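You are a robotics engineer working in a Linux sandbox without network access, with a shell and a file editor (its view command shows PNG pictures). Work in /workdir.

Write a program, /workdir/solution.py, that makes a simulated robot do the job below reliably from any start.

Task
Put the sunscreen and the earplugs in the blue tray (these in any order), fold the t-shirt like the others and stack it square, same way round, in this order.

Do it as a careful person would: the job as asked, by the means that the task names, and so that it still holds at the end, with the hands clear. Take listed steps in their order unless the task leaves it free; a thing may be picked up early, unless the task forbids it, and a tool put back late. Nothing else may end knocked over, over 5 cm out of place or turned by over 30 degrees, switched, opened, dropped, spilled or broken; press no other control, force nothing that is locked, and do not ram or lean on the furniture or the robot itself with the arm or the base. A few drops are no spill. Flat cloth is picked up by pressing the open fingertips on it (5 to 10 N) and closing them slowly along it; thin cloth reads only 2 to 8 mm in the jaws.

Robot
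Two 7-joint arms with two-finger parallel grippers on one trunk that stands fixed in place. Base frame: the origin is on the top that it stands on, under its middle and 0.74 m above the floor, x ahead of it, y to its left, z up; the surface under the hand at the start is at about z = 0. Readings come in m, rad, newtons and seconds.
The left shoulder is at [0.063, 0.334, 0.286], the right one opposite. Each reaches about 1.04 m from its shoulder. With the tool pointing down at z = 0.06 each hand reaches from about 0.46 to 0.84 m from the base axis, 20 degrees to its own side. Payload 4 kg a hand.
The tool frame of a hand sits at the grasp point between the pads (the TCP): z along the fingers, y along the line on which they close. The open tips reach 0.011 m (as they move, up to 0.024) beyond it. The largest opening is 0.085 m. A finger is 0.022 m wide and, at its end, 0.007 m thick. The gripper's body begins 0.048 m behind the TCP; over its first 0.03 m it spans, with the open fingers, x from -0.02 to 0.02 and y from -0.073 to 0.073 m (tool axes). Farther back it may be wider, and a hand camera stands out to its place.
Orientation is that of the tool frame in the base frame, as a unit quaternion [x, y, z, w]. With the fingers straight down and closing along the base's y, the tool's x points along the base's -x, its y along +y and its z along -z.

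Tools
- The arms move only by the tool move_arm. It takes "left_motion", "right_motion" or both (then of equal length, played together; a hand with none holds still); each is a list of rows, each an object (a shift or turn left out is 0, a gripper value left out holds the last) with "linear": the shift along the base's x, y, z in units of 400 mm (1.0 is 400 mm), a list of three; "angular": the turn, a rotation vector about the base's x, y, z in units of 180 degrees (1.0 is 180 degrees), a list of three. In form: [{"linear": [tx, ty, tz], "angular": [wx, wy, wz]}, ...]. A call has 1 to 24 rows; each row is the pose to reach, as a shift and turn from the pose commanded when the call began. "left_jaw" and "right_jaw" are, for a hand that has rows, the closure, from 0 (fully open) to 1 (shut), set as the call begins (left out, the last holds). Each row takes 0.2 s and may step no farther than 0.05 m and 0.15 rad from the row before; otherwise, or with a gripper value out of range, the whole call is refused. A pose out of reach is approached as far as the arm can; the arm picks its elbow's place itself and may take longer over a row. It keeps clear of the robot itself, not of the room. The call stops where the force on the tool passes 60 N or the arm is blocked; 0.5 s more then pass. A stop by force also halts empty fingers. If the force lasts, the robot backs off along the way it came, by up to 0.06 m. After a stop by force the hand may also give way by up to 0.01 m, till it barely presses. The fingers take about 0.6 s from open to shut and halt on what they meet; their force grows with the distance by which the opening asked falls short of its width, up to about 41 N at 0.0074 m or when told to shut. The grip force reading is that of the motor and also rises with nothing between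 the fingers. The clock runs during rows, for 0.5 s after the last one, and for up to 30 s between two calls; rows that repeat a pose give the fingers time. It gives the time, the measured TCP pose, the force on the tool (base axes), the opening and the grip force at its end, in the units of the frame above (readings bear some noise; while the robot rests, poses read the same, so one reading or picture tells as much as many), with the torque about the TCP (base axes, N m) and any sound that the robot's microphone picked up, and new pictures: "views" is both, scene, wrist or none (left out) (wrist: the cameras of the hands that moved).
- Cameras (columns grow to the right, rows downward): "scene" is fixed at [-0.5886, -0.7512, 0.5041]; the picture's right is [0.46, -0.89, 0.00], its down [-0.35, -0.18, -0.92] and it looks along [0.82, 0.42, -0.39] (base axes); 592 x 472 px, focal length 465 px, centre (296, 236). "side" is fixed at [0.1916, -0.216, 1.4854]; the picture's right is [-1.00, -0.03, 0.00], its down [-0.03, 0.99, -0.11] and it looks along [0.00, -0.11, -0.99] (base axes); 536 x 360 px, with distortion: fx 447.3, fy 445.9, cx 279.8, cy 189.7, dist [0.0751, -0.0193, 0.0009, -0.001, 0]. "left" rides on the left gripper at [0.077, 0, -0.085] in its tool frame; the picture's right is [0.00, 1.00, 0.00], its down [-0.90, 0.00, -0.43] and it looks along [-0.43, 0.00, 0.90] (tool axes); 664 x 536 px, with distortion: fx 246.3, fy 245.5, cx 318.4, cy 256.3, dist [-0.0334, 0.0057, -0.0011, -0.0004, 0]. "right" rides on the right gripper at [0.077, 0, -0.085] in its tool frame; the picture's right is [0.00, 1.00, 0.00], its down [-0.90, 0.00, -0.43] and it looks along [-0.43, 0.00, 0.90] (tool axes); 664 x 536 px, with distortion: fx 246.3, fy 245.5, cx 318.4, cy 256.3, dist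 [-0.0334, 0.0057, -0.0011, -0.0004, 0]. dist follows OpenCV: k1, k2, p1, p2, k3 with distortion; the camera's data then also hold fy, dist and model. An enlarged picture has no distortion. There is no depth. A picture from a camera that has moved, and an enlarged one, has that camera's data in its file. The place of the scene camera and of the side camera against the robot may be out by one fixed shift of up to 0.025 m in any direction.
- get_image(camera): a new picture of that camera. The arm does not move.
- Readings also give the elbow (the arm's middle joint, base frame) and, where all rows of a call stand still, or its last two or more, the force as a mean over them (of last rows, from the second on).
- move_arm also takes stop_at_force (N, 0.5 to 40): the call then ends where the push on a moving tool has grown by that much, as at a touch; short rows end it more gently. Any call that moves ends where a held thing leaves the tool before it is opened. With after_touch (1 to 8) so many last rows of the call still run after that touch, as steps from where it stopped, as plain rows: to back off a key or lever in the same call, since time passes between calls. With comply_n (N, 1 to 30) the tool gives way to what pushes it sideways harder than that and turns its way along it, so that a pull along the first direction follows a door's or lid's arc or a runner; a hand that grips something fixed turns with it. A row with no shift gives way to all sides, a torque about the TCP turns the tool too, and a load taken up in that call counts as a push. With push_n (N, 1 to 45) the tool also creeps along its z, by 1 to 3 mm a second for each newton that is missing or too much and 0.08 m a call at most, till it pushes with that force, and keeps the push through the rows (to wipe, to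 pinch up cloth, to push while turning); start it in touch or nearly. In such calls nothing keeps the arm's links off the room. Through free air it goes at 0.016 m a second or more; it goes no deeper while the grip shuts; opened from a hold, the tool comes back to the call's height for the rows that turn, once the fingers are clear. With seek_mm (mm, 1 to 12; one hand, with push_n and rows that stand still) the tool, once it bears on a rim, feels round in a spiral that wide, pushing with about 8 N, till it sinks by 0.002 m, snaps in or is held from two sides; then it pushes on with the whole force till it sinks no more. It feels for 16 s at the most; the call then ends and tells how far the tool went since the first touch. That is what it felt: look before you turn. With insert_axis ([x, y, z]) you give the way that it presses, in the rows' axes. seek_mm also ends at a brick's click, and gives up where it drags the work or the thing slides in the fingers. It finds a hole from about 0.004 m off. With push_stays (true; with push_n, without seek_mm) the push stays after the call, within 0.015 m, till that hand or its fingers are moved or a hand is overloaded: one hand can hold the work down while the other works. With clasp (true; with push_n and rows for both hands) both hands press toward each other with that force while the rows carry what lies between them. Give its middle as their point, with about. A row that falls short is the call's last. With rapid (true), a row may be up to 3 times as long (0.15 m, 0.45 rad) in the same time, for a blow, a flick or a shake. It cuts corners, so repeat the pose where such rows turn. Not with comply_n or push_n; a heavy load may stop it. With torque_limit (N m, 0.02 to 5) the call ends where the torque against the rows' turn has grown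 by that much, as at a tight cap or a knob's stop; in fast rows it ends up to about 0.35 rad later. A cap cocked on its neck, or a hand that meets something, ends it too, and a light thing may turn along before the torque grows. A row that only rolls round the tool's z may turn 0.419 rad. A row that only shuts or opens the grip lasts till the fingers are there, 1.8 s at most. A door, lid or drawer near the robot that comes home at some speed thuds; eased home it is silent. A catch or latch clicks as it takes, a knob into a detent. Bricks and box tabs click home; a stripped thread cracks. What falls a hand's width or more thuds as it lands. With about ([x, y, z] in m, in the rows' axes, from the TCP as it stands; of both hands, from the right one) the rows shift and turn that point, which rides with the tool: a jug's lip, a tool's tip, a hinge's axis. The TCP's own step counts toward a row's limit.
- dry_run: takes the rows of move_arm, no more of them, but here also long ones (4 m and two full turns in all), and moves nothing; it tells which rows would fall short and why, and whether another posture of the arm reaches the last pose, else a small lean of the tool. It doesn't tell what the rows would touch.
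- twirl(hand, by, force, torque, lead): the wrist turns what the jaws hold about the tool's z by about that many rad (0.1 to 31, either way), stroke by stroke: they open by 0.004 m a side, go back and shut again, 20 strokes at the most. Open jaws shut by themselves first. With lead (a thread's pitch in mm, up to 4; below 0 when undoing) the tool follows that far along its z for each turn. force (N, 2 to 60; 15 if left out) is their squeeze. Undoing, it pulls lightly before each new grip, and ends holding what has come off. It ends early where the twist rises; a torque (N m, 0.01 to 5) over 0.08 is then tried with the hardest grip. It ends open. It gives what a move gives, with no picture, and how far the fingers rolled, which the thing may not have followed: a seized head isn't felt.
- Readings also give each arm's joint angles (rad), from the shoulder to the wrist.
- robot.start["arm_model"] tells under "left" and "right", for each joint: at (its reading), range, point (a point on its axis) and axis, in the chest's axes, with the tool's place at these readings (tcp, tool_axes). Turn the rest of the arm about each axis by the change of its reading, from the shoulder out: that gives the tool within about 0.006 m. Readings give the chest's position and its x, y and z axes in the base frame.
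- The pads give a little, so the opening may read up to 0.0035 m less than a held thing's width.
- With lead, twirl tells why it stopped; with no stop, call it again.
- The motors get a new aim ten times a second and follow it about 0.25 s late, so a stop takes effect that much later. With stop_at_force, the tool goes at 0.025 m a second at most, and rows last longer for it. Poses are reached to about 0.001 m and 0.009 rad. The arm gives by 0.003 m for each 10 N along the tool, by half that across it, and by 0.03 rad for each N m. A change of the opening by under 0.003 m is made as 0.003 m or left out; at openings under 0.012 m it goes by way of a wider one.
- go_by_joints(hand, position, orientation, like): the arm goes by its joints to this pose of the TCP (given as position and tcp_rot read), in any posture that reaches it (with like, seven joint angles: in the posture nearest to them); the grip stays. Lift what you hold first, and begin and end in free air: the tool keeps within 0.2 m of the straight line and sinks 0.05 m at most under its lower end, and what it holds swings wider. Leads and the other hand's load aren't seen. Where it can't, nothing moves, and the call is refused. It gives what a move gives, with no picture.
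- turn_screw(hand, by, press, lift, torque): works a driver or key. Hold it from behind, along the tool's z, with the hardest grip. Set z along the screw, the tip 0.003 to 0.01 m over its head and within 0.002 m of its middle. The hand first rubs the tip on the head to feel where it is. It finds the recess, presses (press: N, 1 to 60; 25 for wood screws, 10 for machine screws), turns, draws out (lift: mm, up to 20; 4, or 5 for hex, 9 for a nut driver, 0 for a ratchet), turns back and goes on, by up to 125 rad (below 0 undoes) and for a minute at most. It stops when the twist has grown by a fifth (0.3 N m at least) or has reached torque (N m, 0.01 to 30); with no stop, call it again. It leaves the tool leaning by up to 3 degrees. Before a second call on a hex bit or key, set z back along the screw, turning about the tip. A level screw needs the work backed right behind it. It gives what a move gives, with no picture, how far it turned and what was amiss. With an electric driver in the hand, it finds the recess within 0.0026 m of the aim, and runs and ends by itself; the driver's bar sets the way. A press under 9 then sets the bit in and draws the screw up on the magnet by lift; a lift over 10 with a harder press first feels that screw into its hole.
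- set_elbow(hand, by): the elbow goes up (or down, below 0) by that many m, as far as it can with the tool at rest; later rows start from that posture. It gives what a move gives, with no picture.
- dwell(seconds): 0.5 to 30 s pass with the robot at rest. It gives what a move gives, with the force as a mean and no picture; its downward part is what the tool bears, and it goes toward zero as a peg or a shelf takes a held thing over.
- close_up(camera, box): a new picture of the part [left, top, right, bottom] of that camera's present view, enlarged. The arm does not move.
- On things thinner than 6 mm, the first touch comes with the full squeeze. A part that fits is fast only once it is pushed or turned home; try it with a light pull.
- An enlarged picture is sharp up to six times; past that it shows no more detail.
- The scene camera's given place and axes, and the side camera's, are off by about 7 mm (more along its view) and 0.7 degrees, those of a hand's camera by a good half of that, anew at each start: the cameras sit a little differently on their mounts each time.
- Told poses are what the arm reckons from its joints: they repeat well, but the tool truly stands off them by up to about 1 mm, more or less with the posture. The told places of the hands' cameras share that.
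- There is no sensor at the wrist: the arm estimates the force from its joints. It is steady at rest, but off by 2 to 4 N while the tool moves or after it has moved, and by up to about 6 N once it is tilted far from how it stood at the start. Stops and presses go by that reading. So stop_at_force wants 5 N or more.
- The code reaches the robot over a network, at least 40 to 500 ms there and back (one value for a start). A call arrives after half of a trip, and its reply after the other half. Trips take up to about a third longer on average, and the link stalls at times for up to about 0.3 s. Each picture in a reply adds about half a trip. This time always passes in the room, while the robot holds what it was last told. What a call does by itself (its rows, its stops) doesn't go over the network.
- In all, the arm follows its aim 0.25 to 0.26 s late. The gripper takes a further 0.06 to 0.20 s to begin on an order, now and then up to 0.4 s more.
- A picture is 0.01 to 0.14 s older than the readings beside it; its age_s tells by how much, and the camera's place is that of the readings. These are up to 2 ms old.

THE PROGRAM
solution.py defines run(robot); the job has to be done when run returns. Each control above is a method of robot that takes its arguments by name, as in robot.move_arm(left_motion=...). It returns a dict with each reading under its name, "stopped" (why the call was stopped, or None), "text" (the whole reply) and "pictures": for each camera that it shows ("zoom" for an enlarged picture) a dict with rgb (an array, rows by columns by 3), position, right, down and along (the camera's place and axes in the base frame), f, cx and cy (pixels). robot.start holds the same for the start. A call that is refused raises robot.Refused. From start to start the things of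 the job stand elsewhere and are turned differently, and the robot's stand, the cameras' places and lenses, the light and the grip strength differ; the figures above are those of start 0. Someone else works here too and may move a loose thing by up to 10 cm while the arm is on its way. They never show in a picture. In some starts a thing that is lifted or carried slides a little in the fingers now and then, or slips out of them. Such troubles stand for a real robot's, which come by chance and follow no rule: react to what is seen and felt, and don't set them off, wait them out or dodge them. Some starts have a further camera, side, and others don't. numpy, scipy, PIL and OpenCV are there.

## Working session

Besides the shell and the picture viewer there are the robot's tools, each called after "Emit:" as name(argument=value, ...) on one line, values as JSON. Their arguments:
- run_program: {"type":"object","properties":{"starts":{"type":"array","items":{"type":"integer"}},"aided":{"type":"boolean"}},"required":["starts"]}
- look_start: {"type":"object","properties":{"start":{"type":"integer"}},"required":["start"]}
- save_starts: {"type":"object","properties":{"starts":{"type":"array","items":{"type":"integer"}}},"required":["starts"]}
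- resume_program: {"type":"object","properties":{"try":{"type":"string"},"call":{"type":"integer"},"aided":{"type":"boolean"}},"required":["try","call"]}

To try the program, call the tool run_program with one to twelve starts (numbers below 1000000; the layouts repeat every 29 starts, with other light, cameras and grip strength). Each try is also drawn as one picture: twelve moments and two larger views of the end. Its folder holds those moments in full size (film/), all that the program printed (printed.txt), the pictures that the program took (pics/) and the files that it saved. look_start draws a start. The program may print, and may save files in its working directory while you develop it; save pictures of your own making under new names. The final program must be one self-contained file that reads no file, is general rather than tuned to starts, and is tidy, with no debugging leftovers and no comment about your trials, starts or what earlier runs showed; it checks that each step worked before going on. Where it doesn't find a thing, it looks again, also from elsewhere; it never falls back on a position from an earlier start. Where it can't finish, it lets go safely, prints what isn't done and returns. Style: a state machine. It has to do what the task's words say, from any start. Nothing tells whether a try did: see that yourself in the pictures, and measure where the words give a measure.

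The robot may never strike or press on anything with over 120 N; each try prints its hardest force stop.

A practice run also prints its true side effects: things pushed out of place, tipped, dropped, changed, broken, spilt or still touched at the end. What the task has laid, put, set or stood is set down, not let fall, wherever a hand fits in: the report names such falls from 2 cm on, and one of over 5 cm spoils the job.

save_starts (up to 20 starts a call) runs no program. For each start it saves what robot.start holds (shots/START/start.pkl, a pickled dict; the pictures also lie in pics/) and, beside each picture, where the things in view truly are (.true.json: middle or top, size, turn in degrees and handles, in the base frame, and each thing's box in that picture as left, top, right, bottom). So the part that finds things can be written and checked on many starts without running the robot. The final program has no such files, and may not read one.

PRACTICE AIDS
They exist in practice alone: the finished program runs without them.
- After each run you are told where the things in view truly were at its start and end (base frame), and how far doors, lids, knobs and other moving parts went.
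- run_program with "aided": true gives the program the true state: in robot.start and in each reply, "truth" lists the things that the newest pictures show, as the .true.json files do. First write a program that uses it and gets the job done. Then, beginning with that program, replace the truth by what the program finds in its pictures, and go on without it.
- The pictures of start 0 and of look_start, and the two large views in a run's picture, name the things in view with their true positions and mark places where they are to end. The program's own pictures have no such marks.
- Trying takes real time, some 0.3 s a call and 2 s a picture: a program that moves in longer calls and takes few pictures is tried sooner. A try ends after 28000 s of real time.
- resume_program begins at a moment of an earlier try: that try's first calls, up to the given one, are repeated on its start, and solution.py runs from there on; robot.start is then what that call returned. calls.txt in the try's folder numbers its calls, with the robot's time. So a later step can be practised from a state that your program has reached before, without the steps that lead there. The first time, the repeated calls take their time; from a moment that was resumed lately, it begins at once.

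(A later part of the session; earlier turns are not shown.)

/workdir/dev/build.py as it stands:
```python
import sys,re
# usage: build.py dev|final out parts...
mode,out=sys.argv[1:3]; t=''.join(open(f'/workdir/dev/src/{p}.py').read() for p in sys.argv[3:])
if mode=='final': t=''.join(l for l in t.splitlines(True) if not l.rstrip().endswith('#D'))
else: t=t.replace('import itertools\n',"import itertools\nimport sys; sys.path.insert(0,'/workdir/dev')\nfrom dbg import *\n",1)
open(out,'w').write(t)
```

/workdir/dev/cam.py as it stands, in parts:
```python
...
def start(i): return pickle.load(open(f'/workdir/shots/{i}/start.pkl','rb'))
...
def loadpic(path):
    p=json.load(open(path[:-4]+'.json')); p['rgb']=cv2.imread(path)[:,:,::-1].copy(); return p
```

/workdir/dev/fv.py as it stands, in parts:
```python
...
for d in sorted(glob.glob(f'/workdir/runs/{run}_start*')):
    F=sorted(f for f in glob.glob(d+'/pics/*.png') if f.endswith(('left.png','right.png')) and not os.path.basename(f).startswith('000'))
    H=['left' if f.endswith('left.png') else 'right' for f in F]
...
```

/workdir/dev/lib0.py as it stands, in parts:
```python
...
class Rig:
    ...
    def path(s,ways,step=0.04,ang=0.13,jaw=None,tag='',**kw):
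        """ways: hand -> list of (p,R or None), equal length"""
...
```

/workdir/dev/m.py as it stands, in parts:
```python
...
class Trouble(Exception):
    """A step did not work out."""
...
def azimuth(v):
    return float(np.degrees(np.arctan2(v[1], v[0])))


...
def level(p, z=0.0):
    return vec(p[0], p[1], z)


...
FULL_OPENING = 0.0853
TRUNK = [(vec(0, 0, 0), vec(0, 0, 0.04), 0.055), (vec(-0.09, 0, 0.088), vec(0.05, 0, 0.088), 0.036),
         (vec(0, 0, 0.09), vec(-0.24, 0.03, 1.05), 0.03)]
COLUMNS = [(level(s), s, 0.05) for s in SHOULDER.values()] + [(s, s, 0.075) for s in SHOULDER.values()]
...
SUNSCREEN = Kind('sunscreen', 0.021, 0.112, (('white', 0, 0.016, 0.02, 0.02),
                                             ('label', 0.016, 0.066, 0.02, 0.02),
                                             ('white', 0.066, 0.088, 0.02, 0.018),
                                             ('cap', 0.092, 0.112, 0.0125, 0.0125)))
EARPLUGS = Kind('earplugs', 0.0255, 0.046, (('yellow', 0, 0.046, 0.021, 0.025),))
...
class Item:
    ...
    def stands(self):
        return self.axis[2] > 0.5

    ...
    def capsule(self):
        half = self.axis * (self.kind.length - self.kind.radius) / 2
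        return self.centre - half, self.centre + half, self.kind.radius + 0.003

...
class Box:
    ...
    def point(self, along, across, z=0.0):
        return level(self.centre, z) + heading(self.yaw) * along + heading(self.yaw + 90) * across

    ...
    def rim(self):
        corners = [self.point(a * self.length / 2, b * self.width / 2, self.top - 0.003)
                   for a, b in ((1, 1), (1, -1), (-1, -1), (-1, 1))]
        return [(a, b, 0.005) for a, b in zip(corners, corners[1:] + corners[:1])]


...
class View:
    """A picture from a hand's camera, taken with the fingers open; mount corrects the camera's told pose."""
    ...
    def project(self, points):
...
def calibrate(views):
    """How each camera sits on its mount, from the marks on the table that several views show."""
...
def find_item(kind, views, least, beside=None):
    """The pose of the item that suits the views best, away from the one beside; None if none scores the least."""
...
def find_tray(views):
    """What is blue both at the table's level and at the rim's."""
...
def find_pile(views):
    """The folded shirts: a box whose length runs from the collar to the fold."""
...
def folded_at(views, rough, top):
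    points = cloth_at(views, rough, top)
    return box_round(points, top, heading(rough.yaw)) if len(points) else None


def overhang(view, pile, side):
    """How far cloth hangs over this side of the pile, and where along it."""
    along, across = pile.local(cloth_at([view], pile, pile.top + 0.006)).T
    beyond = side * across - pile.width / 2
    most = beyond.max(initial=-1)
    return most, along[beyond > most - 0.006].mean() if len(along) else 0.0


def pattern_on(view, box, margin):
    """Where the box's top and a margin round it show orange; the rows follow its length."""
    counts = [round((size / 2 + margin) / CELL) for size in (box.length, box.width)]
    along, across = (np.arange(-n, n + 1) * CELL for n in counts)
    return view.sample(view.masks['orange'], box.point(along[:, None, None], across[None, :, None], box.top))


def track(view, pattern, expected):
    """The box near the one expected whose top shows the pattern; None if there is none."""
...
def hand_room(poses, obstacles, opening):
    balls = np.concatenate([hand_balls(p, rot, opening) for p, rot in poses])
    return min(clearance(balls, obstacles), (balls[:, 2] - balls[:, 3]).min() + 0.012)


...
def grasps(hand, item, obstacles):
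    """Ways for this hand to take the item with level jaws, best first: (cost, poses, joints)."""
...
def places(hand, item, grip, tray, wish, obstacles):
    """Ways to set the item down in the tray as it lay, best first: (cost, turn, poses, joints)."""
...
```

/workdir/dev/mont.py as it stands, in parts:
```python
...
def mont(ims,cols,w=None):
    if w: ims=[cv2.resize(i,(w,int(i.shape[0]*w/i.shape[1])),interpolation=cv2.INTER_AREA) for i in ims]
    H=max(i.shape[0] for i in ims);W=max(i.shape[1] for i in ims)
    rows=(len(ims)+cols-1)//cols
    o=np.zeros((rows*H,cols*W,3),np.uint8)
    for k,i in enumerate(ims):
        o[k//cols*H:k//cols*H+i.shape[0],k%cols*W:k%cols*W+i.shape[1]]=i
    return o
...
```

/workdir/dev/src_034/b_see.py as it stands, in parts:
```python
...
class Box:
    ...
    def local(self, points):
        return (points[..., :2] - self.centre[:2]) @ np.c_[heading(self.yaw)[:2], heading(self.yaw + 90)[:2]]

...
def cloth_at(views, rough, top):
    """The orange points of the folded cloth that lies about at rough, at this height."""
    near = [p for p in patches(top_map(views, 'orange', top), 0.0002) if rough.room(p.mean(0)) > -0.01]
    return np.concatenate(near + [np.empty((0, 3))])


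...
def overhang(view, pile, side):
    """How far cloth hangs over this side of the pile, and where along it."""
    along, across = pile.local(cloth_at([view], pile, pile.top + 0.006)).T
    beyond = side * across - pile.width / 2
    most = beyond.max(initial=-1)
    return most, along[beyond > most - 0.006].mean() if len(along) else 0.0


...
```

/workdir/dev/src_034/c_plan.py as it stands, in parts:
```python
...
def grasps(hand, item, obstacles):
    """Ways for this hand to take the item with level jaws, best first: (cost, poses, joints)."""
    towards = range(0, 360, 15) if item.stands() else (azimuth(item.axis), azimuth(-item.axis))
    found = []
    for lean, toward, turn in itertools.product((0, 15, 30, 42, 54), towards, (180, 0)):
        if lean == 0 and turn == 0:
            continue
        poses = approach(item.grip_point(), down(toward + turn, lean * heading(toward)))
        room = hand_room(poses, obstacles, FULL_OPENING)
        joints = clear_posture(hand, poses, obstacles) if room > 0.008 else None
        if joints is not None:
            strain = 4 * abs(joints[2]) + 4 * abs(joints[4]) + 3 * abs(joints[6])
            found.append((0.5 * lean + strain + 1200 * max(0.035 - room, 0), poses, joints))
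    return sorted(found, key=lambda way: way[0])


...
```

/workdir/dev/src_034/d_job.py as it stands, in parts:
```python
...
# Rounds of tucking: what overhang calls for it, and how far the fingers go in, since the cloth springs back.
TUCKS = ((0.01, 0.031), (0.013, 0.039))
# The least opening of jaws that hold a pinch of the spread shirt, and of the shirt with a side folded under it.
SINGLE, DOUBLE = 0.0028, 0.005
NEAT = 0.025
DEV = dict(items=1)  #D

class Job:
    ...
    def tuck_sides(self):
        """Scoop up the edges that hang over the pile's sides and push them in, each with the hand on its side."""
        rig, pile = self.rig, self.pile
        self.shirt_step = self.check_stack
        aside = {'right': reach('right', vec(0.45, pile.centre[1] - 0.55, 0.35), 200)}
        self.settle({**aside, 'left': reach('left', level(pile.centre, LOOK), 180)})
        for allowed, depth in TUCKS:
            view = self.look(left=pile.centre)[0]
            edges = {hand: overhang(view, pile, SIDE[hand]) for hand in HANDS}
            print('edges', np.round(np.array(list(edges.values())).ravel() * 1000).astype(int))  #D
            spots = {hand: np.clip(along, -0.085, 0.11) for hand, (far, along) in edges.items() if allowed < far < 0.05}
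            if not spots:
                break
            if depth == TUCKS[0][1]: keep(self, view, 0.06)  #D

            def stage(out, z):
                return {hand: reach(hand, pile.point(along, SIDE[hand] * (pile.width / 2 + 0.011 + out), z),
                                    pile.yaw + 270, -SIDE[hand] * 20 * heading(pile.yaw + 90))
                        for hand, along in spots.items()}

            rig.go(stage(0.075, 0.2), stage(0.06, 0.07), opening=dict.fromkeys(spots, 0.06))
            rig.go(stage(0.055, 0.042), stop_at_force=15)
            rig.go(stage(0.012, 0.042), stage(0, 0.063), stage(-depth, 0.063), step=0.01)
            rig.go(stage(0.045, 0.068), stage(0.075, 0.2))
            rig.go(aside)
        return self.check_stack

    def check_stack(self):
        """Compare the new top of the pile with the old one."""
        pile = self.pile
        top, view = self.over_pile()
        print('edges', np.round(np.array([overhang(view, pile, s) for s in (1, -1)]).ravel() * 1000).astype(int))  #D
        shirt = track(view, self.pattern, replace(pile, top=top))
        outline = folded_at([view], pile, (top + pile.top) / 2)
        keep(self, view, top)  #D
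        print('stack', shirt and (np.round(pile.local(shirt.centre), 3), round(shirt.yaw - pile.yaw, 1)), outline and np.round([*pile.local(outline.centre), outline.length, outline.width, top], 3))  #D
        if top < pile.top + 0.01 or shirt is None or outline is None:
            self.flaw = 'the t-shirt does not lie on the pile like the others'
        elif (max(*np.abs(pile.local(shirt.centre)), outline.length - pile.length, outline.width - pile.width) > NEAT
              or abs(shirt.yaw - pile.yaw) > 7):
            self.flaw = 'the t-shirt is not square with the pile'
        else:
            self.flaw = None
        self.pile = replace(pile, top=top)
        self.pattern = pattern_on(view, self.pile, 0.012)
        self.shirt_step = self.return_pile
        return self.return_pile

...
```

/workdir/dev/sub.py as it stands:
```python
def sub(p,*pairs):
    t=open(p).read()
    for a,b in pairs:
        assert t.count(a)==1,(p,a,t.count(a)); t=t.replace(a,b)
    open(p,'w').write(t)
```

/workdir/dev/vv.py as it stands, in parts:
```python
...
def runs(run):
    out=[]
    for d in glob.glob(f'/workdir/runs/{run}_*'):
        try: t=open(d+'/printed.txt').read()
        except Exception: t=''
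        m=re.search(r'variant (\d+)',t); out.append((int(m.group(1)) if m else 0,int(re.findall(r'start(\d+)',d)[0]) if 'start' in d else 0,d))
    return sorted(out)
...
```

View /workdir/dev/o.png

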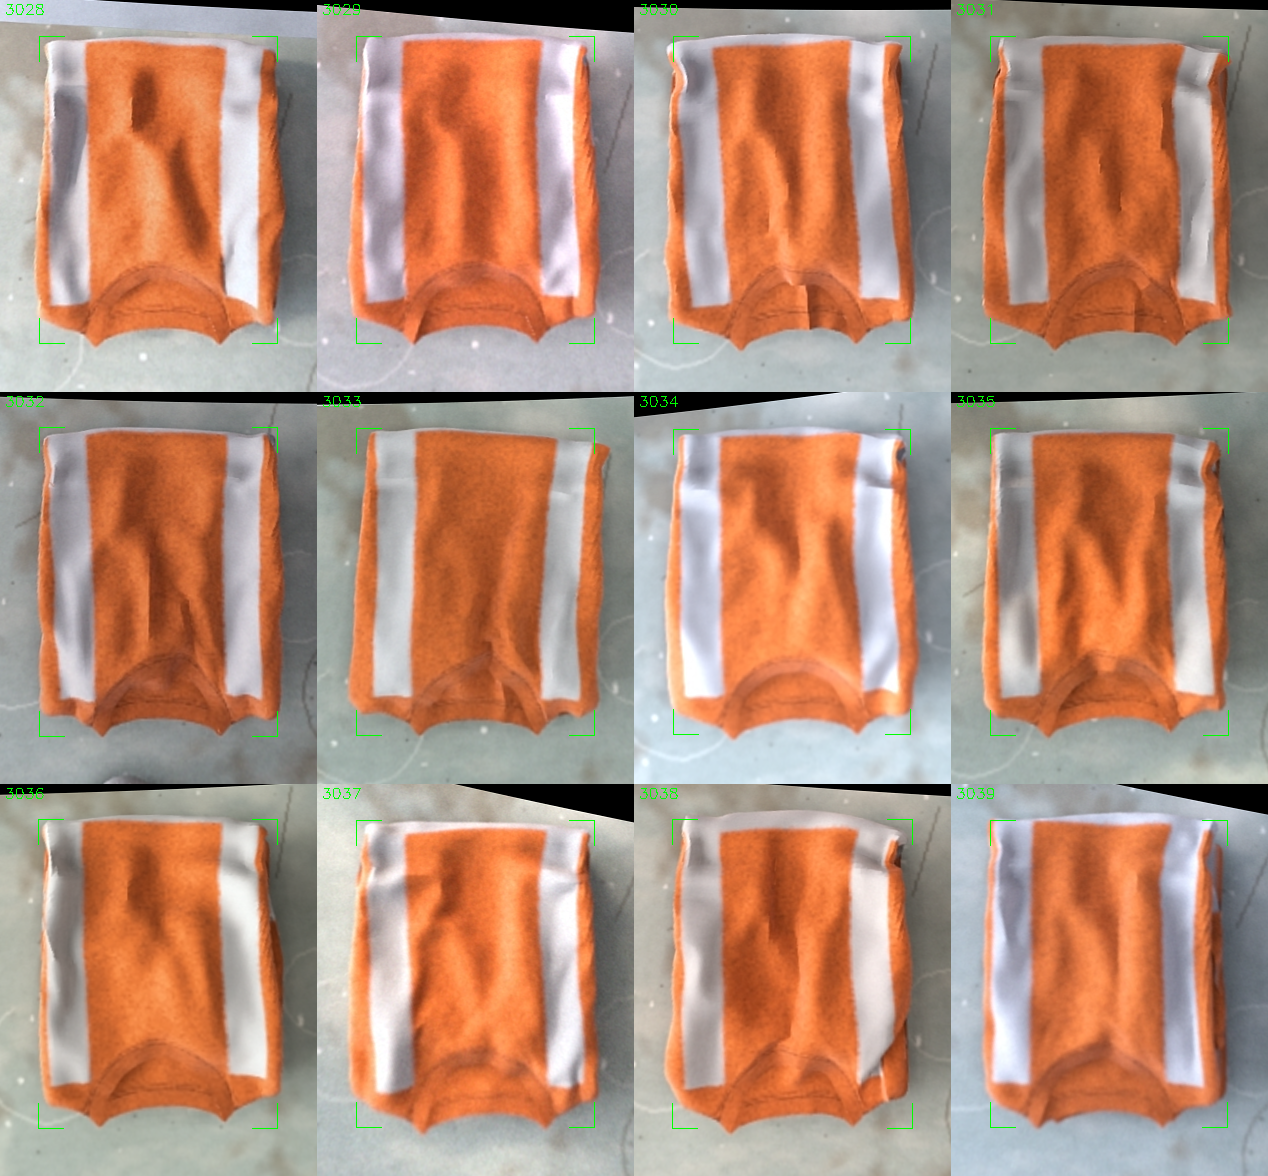

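View /workdir/runs/034_start3029/film.png

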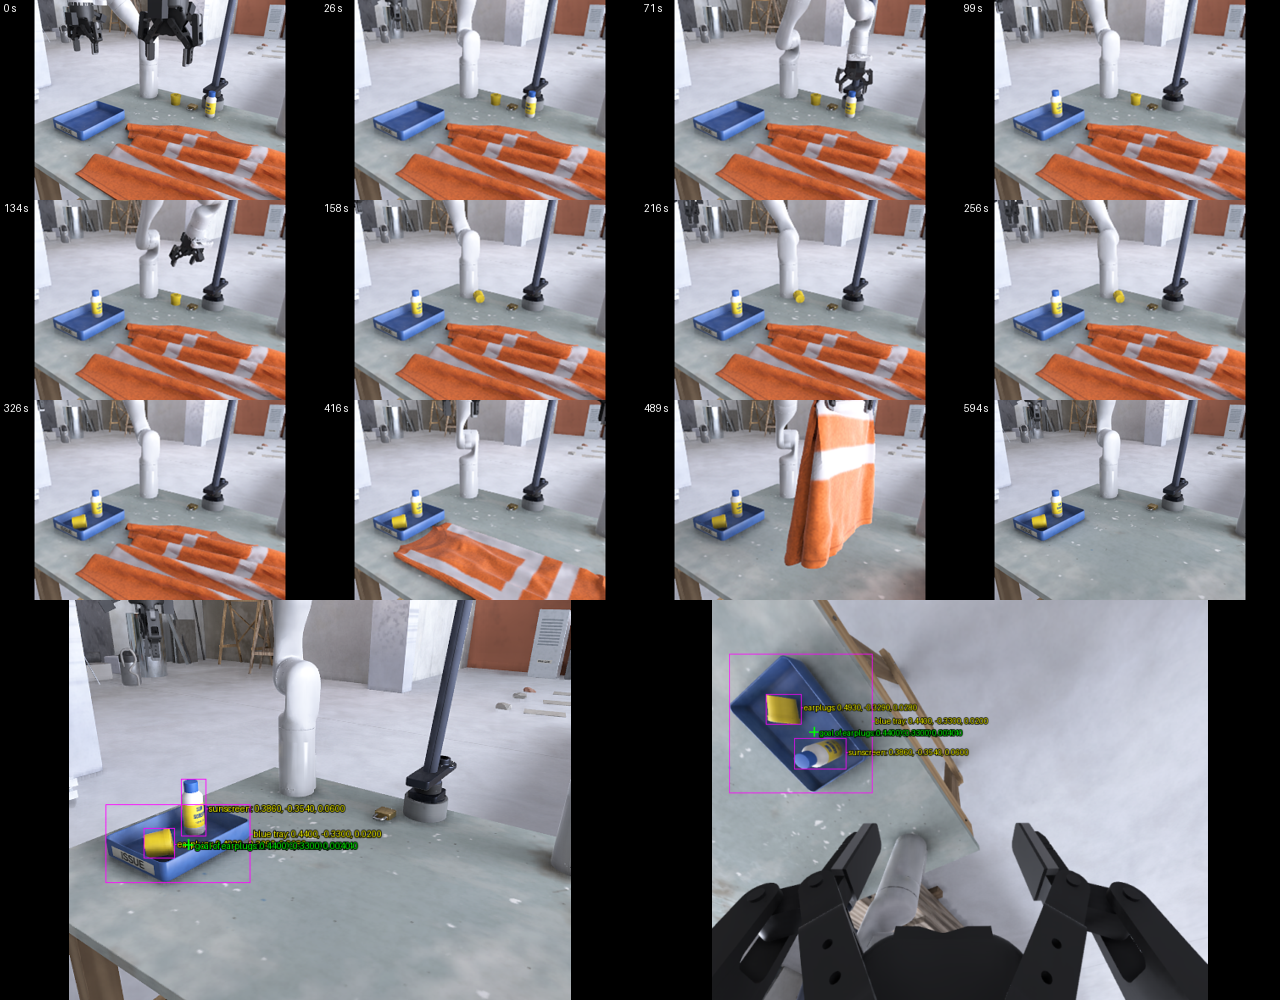

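```bash
cd /workdir/dev; cat > f1.py <<'E'
import sys,glob,os; sys.path.insert(0,'/workdir/dev')
import m,cam; from m import *; from mont import mont
m.note=lambda *a: None
ims=[]; res=0.0012
for d in sys.argv[1:]:
    d='/workdir/runs/'+d
    F=sorted(f for f in glob.glob(d+'/pics/*.png') if f.endswith(('left.png','right.png')) and not os.path.basename(f).startswith('000'))
    H=['left' if f.endswith('left.png') else 'right' for f in F]
    V=[View(h,cam.loadpic(f),np.zeros(6)) for h,f in zip(H[:8],F)]; M=calibrate(V); pile=find_pile(V)
    view=lambda i:View(H[i],cam.loadpic(F[i]),M[H[i]])
    s=''.join(h[0] for h in H); runs=[(x.start(),x.end()-1) for x in re.finditer('l{4,}',s)]
    a,b=runs[0]; c,e=runs[-1]
    p=folded_at([view(a+2)],pile,pile.top); pat=pattern_on(view(a+2),p,0.012)
    if b-1>a+2:
        v=view(b-1); p=track(v,pat,replace(p,centre=level(v.position)-X*0.05,yaw=0.0))
    for i in (c,c+1,c+4):
        v=view(i); print(os.path.basename(F[i]),[np.round(np.array(overhang(v,p,s))*1000) for s in(1,-1)])
        A=np.arange(0.235,-0.235,-res); B=np.arange(0.19,-0.19,-res)
        im=cv2.remap(v.rgb[:,:,::-1].copy(),v.project(p.point(A[:,None,None],B[None,:,None],0.05)),None,cv2.INTER_CUBIC)
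        px=lambda al,ac:(int((0.19-ac)/res),int((0.235-al)/res))
        cv2.rectangle(im,px(p.length/2,p.width/2),px(-p.length/2,-p.width/2),(0,255,0),1); ims.append(im)
cv2.imwrite('/workdir/dev/o.png',mont(ims,3))
E
python f1.py 034_start3033; sed -n 55,125p /workdir/runs/034_start3029/calls.txt | awk '{printf "%s:%s:%s ",$1,$2,$4}'; echo; ls /workdir/runs/034_start3029/pics/*.png | xargs -n1 basename | sed 's/.png//' | head -75 | tr '\n' ' '
```

```text
175_left.png [array([  11., -109.]), array([ 26., -54.])]
183_left.png [array([  11., -110.]), array([19., 37.])]
195_left.png [array([  11., -109.]), array([ 19., 164.])]
55:139.0:get_image 56:141.8:move_arm 57:142.1:get_image 58:144.2:move_arm 59:146.1:move_arm 60:146.8:move_arm 61:148.4:dwell 62:149.8:move_arm 63:151.6:move_arm 64:153.5:go_by_joints 65:158.4:go_by_joints 66:159.9:move_arm 67:160.2:get_image 68:160.7:get_image 69:163.8:move_arm 70:164.0:get_image 71:164.5:get_image 72:167.8:move_arm 73:168.1:get_image 74:168.6:get_image 75:173.0:move_arm 76:173.4:get_image 77:173.9:get_image 78:187.4:go_by_joints 79:192.3:go_by_joints 80:192.6:dry_run 81:202.8:go_by_joints 82:203.2:dry_run 83:206.1:go_by_joints 84:206.4:dry_run 85:216.0:go_by_joints 86:224.8:go_by_joints 87:225.2:dry_run 88:227.9:go_by_joints 89:228.2:dry_run 90:231.3:go_by_joints 91:231.6:dry_run 92:242.1:go_by_joints 93:242.4:dry_run 94:245.6:go_by_joints 95:245.9:dry_run 96:248.0:dwell 97:249.0:move_arm 98:255.8:go_by_joints 99:258.4:go_by_joints 100:259.5:move_arm 101:259.8:get_image 102:260.2:get_image 103:263.8:move_arm 104:264.1:get_image 105:264.5:get_image 106:267.7:move_arm 107:268.0:get_image 108:268.4:get_image 109:272.8:move_arm 110:273.1:get_image 111:273.7:get_image 112:287.0:go_by_joints 113:292.1:go_by_joints 114:292.4:dry_run 115:293.1:dry_run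 116:294.6:move_arm 117:294.9:get_image 118:297.7:move_arm 119:298.0:get_image 120:300.7:move_arm 121:301.1:get_image 122:303.2:move_arm 123:304.9:move_arm 124:306.9:move_arm 125:310.0:move_arm 
000_left 000_right 000_scene 000_side 006_left 007_right 009_left 011_right 013_left 014_right 017_left 018_right 026_right 029_right 031_right 048_left 049_right 052_left 053_right 055_left 056_right 059_left 060_right 068_right 070_right 073_right 085_left 086_right 088_left 089_right 092_left 093_right 095_left 096_right 126_left 127_right 129_left 130_right 132_left 133_right 136_left 137_right 144_right 146_right 148_right 163_left 164_right 166_left 167_right 169_left 170_right 172_left 173_right 178_left 179_right 181_left 182_right 205_left 206_right 208_left 210_left 212_left 219_left 223_left 224_right 251_left 258_left 260_left 262_left 265_left 267_left 273_left 278_left 279_right 281_left 
```

View /workdir/dev/o.png

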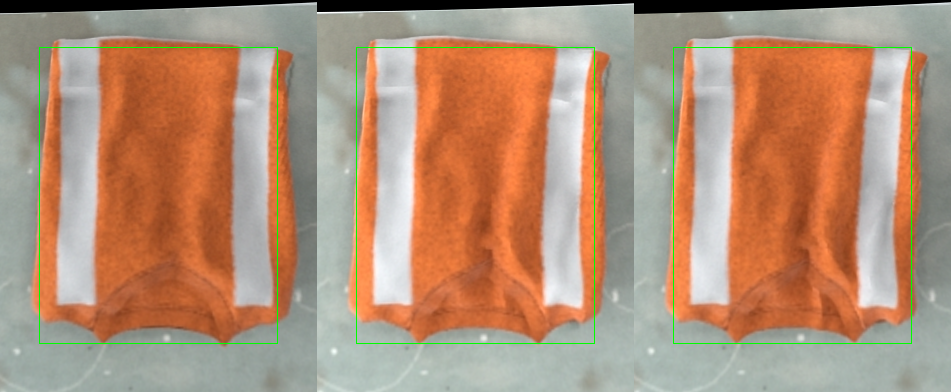

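```bash
cd /workdir/dev; cat > t3029.py <<'E'
import sys,glob,os; sys.path.insert(0,'/workdir/dev')
import m,cam; from m import *
m.note=lambda *a: None
d='/workdir/runs/034_start3029'
F=sorted(f for f in glob.glob(d+'/pics/*.png') if f.endswith(('left.png','right.png')) and not os.path.basename(f).startswith('000'))
H=lambda f:'left' if f.endswith('left.png') else 'right'
V=[View(H(f),cam.loadpic(f),np.zeros(6)) for f in F[:8]]; M=calibrate(V)
for lo,hi in ((85,96),(126,137)):
    V=[View(H(f),cam.loadpic(f),M[H(f)]) for f in F if lo<=int(os.path.basename(f)[:3])<=hi]
    tray=find_tray(V); s=find_item(SUNSCREEN,V,0.6); e=find_item(EARPLUGS,V,0.6,s)
    print(np.round(e.centre,3),e.stands() or round(azimuth(e.axis)),round(e.score,2))
    for hand in ('right','left'):
        ob=TRUNK+COLUMNS+[s.capsule()]
        for c,g,j in grasps(hand,e,ob+tray.rim())[:10]:
            z=g[-1][1].apply(Z); print('  ',hand,round(c),'lean',round(np.degrees(np.arccos(-z[2]))),'to',round(azimuth(z)),'cam',round(azimuth(g[-1][1].apply(X))),np.round(j,1),'room',round(hand_room(g,ob,FULL_OPENING),3),len(places(hand,e,g[-1],tray,tray.point(0.055,0),ob)))
E
python t3029.py; sed -n 78,96p /workdir/runs/034_start3029/calls.txt | cut -c1-200 | head -4
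```

```text
[ 0.093 -0.242  0.027] 51 0.85
   right 32 lean 42 to -129 cam 51 [ 1.   0.4  0.   2.1 -0.1  1.4 -0.1] room 0.026 28
   right 50 lean 54 to -129 cam -129 [ 0.5  0.6 -0.6  1.9  0.1  1.6  2.8] room 0.025 18
   right 54 lean 42 to -129 cam -129 [ 0.4  0.5 -0.8  2.1  0.1  1.4  2.8] room 0.017 44
   left 28 lean 15 to -129 cam 51 [ 1.4  0.5  0.   1.5 -0.2  1.  -2.1] room 0.024 1
   left 33 lean 30 to -129 cam 51 [ 1.2  0.5  0.   1.7 -0.7  0.8 -1.7] room 0.027 16
   left 40 lean 42 to -129 cam 51 [ 1.1  0.5  0.   1.9 -1.1  0.8 -1.2] room 0.026 10
   left 52 lean 42 to -129 cam -129 [ 1.1  0.5  0.   1.9 -1.1  0.8  2. ] room 0.017 15
   left 55 lean 54 to -129 cam -129 [ 1.4  0.6  0.6  2.  -1.5  1.2  2.4] room 0.025 11
[ 0.096 -0.239  0.028] -126 0.87
   right 24 lean 42 to -126 cam 54 [ 1.   0.4  0.   2.1 -0.   1.4 -0. ] room 0.032 26
   right 42 lean 54 to -126 cam -126 [ 0.6  0.6 -0.6  1.9  0.1  1.6  2.8] room 0.032 15
   right 49 lean 42 to -126 cam -126 [ 0.4  0.5 -0.8  2.1  0.1  1.5  2.8] room 0.021 44
   left 23 lean 15 to -126 cam 54 [ 1.4  0.5  0.   1.5 -0.2  0.9 -2.2] room 0.029 1
   left 26 lean 30 to -126 cam 54 [ 1.2  0.5  0.   1.8 -0.7  0.7 -1.7] room 0.032 15
   left 32 lean 42 to -126 cam 54 [ 1.1  0.5 -0.   1.9 -1.1  0.7 -1.2] room 0.032 10
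   left 47 lean 54 to -126 cam -126 [ 1.4  0.6  0.6  2.  -1.5  1.2  2.4] room 0.032 8
   left 48 lean 42 to -126 cam -126 [ 1.1  0.5  0.   1.9 -1.1  0.7  2. ] room 0.021 16
78 187.4 s go_by_joints
79 192.3 s go_by_joints
80 192.6 s dry_run
81 202.8 s go_by_joints
```

```bash
cd /workdir/dev; python - <<'E'
from sub import sub
sub('src/c_plan.py',
("""    towards = range(0, 360, 15) if item.stands() else (azimuth(item.axis), azimuth(-item.axis))
    found = []
    for lean, toward, turn in itertools.product((0, 15, 30, 42, 54), towards, (180, 0)):
""","""    if item.stands():
        towards = [(toward, 0) for toward in range(0, 360, 15)]
    else:
        towards = [(azimuth(end * item.axis) + askew, askew) for end in (1, -1) for askew in (0, -15, 15)]
    found = []
    for lean, (toward, askew), turn in itertools.product((0, 15, 30, 42, 54), towards, (180, 0)):
"""),
("""            found.append((0.5 * lean + strain + 1200""","""            found.append((0.5 * lean + 1.5 * abs(askew) + strain + 1200"""))
E
python build.py dev m.py a_base b_see c_plan d_job; python t3029.py | head -22
```

```text
[ 0.093 -0.242  0.027] 51 0.85
   right 32 lean 42 to -129 cam 51 [ 1.   0.4  0.   2.1 -0.1  1.4 -0.1] room 0.026 28
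   right 47 lean 42 to -114 cam 66 [ 1.2  0.4  0.   2.1 -0.   1.4 -0. ] room 0.032 28
   right 50 lean 54 to -129 cam -129 [ 0.5  0.6 -0.6  1.9  0.1  1.6  2.8] room 0.025 18
   right 54 lean 42 to -129 cam -129 [ 0.4  0.5 -0.8  2.1  0.1  1.4  2.8] room 0.017 44
   right 64 lean 54 to -114 cam -114 [ 0.5  0.8 -1.   1.9  0.2  1.7  2.5] room 0.033 18
   right 69 lean 42 to -144 cam 36 [ 0.8  0.4  0.   2.1 -0.1  1.4 -0.1] room 0.014 28
   right 77 lean 42 to -114 cam -114 [ 0.6  0.5 -0.8  2.1  0.1  1.5  2.8] room 0.017 44
   right 80 lean 42 to -144 cam -144 [ 0.2  0.5 -0.8  2.1  0.   1.4  2.7] room 0.014 44
   right 86 lean 54 to -144 cam -144 [ 0.3  0.6 -0.6  2.   0.   1.6  2.7] room 0.014 18
   left 28 lean 15 to -129 cam 51 [ 1.4  0.5  0.   1.5 -0.2  1.  -2.1] room 0.024 1
   left 33 lean 30 to -129 cam 51 [ 1.2  0.5  0.   1.7 -0.7  0.8 -1.7] room 0.027 16
   left 40 lean 42 to -129 cam 51 [ 1.1  0.5  0.   1.9 -1.1  0.8 -1.2] room 0.026 10
   left 49 lean 15 to -114 cam 66 [ 1.4  0.5  0.   1.5 -0.2  0.9 -2.5] room 0.026 1
   left 50 lean 30 to -114 cam 66 [ 1.3  0.4  0.   1.8 -0.6  0.6 -2. ] room 0.031 16
   left 52 lean 42 to -129 cam -129 [ 1.1  0.5  0.   1.9 -1.1  0.8  2. ] room 0.017 15
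   left 55 lean 54 to -129 cam -129 [ 1.4  0.6  0.6  2.  -1.5  1.2  2.4] room 0.025 11
   left 56 lean 42 to -114 cam 66 [ 1.2  0.4  0.   2.1 -1.3  0.5 -1.2] room 0.032 10
   left 59 lean 15 to -144 cam 36 [ 1.3  0.6  0.   1.4 -0.3  1.1 -1.9] room 0.017 1
   left 59 lean 54 to -114 cam -114 [ 1.   0.4  0.   2.2  1.4 -0.7 -0.6] room 0.033 11
[ 0.096 -0.239  0.028] -126 0.87
   right 24 lean 42 to -126 cam 54 [ 1.   0.4  0.   2.1 -0.   1.4 -0. ] room 0.032 26
```

```bash
cd /workdir/dev; grep -c askew src/c_plan.py; python - <<'E'
from sub import sub
sub('src/b_see.py',
('''    """How far cloth hangs over this side of the pile, and where along it."""
    along, across = pile.local(cloth_at([view], pile, pile.top + 0.006)).T
    beyond = side * across - pile.width / 2
    most = beyond.max(initial=-1)
    return most, along[beyond > most - 0.006].mean() if len(along) else 0.0
''','''    """How far cloth hangs over this side of the pile, and where along it the largest bulge lies."""
    along, across = pile.local(cloth_at([view], pile, pile.top + 0.006)).T
    if not len(along):
        raise Trouble('the pile is not where it should be')
    beyond = side * across - pile.width / 2
    bulge = (beyond > beyond.max() - 0.006) & (np.abs(along - along[beyond.argmax()]) < 0.08)
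    return beyond.max(), along[bulge].mean()
'''))
sub('src/d_job.py',
("TUCKS = ((0.01, 0.031), (0.013, 0.039))","TUCKS = ((0.01, 0.031), (0.013, 0.039), (0.015, 0.039))"),
("NEAT = 0.025\n","# How far the folded shirt's size and place may differ from the pile's, and how far a part of it may stick out.\nNEAT, STICKING_OUT = 0.025, 0.015\n"),
("""            spots = {hand: np.clip(along, -0.085, 0.11) for hand, (far, along) in edges.items() if allowed < far < 0.05}
""","""            spots = {hand: np.clip(at, -0.085, 0.135) for hand, (far, at) in edges.items() if allowed < far < 0.05}
"""),
("""            self.flaw = 'the t-shirt is not square with the pile'
""","""            self.flaw = 'the t-shirt is not square with the pile'
        elif max(overhang(view, pile, side)[0] for side in (1, -1)) > STICKING_OUT:
            self.flaw = 'an edge of the t-shirt sticks out'
"""))
E
python build.py dev m.py a_base b_see c_plan d_job; for a in 0.11 0.16; do echo AL $a; AL=$a python mock.py "{}" 0 1 2 7 8 9 11 16 17 25 26 | sed 's/ [SZP]:[^ ]*\( [lr]=[^ ]*\)\?//g'; done; python f1.py 034_start3033; sed -n 128,160p /workdir/runs/034_start3033/calls.txt | awk '{printf "%s:%s:%s ",$1,$2,$4}'
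```

```text
3
AL 0.11
0 -0.73 182/0 220/20 180/10 |
1 -0.33 185/0 195/0 180/0 |
2 -0.43 183/8 193/0 180/0 |
7 -0.68 185/0 195/20 180/2 |
8 -0.68 185/0 195/20 180/4 |
9 -0.73 185/0 219/20 180/8 |
11 -0.73 185/0 207/20 180/4 |
16 -0.73 183/0 213/20 180/14 |
17 -0.73 182/0 204/20 180/8 |
25 -0.78 185/0 223/20 180/28 |
26 -0.68 185/0 195/20 180/4 |
AL 0.16
0 -0.73 182/0 220/20 180/10 |
1 -0.33 185/0 195/0 180/0 |
2 -0.43 183/8 193/0 180/0 |
7 -0.68 185/0 195/20 180/2 |
8 -0.68 185/0 195/20 180/4 |
9 -0.73 185/0 219/20 180/8 |
11 -0.73 185/0 207/20 180/4 |
16 -0.73 183/0 213/20 180/14 |
17 -0.73 182/0 204/20 180/8 |
25 -0.78 185/0 223/20 180/28 |
26 -0.68 185/0 195/20 180/4 |
175_left.png [array([  11., -109.]), array([ 26., -54.])]
183_left.png [array([  11., -110.]), array([ 19., 165.])]
195_left.png [array([  11., -109.]), array([ 19., 164.])]
128:257.0:move_arm 129:258.1:move_arm 130:261.3:move_arm 131:263.3:move_arm 132:265.1:move_arm 133:266.4:move_arm 134:268.4:move_arm 135:269.8:move_arm 136:272.1:move_arm 137:277.0:move_arm 138:281.0:move_arm 139:284.7:move_arm 140:289.5:move_arm 141:292.5:move_arm 142:294.4:move_arm 143:296.2:move_arm 144:303.0:go_by_joints 145:306.3:go_by_joints 146:307.2:move_arm 147:307.3:get_image 148:311.3:move_arm 149:313.0:move_arm 150:315.9:move_arm 151:317.7:move_arm 152:320.8:move_arm 153:322.3:move_arm 154:322.4:get_image 155:326.1:move_arm 156:328.5:move_arm 157:331.5:move_arm 158:333.2:move_arm 159:335.7:move_arm 160:337.0:move_arm 
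```

```bash
cd /workdir/dev; cat > var.py <<'E'
import glob,os,re,numpy as np,cam
def choose(job,G):
    d='/workdir/runs/034_start3033'; View=G['View']
    F=sorted(f for f in glob.glob(d+'/pics/*.png') if f.endswith(('left.png','right.png')) and not os.path.basename(f).startswith('000'))
    H=['left' if f.endswith('left.png') else 'right' for f in F]
    V=[View(h,cam.loadpic(f),np.zeros(6)) for h,f in zip(H[:8],F)]; M=G['calibrate'](V); pile=G['find_pile'](V)
    a=re.search('l{4,}',''.join(h[0] for h in H)).start(); v=View('left',cam.loadpic(F[a+2]),M['left'])
    job.pile=job.pile_home=G['folded_at']([v],pile,pile.top); job.pattern=G['pattern_on'](v,job.pile,0.012); job.mounts=M
    job.shirt_step=job.tuck_sides; G['DEV']['items']=0
    return 0
E
python build.py dev ../solution.py a_base b_see c_plan d_job; python - <<'E'
import sys; sys.path.insert(0,'/workdir/dev')
import m,var
m.note=lambda *a:None
class J: tuck_sides=1
j=J(); var.choose(j,vars(m)); print(j.pile)
E
```

```text
Box(centre=array([0.45633262, 0.32680756, 0.        ]), yaw=-1.6135406494140625, length=0.35487413001060486, width=0.2862816412448883, top=np.float64(0.036))
```

Emit:
resume_program(try="034_start3033", call=143, aided=true)

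```text
start 3033: the program ran to its end; ended at 398 s after 42 calls; force stops 0; side effects: none; picture: runs/035_start3033/film.png
truly, at the start (base frame, m): sunscreen middle [0.064, -0.125, 0.056], turned -117.0 degrees; blue tray top [0.44, -0.73, 0.004], turned 90.0 degrees; earplugs middle [0.107, -0.612, 0.023], turned -123.0 degrees; orange t-shirt middle [0.407, -0.26, 0.011], its own corners (two of the hem, then the upper outer ends) [[0.634, -0.545, 0.002], [0.614, -0.068, 0.001], [0.294, 0.107, 0.009], [0.323, -0.582, 0.001]], the middle of its top edge [0.211, -0.226, 0.002], 65% lying open; folded orange t-shirt middle [0.449, 0.322, 0.029], turned 87.0 degrees; padlock middle [0.08, -0.47, 0.008], turned -93.0 degrees
truly, at the end (base frame, m): sunscreen middle [0.387, -0.756, 0.06], turned 123.0 degrees; blue tray top [0.44, -0.73, 0.004], turned 90.0 degrees; earplugs middle [0.496, -0.729, 0.027], turned -62.0 degrees; orange t-shirt middle [0.473, 0.32, 0.053], its own corners (two of the hem, then the upper outer ends) [[0.33, 0.269, 0.045], [0.36, 0.376, 0.056], [0.376, 0.329, 0.055], [0.39, 0.313, 0.044]], the middle of its top edge [0.295, 0.326, 0.041], 29% lying open; folded orange t-shirt middle [0.45, 0.322, 0.029], turned 87.0 degrees; folded orange t-shirt middle [0.455, 0.327, 0.01], turned 85.0 degrees
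edges [  11 -111   26  -55]
edges [  0 -78  19 163]
edges [  0 -74  12 -62]
edges [  0 -73  12 -67]
stack (array([ 0.01 , -0.002]), np.float64(1.0)) [ 0.007 -0.007  0.363  0.295  0.066]
Done.
```

```bash
cd /workdir/dev; printf 'def choose(job,G):\n    return 0\n' > var.py; python tq.py 035 1 0.0009; python build.py final final.py a_base b_see c_plan d_job; python lint.py final.py | grep -v "methods \[\]"; cp final.py ../solution.py
```

```text
033 shL [-141, 142, 40] shR [-133, -146, 41] fL [186, 131, 51] fR [170, -136, 66] top 0.08 neck [-155.   -4.] 
unused globals ['run']
unused attrs set()
long []
1254 lines ["        print('Trouble: %s.' % why)", "            print('Trouble: %s.' % refusal)", "        print('Not done: %s.' % '; '.join(undone) if undone else 'Done.')"]
```

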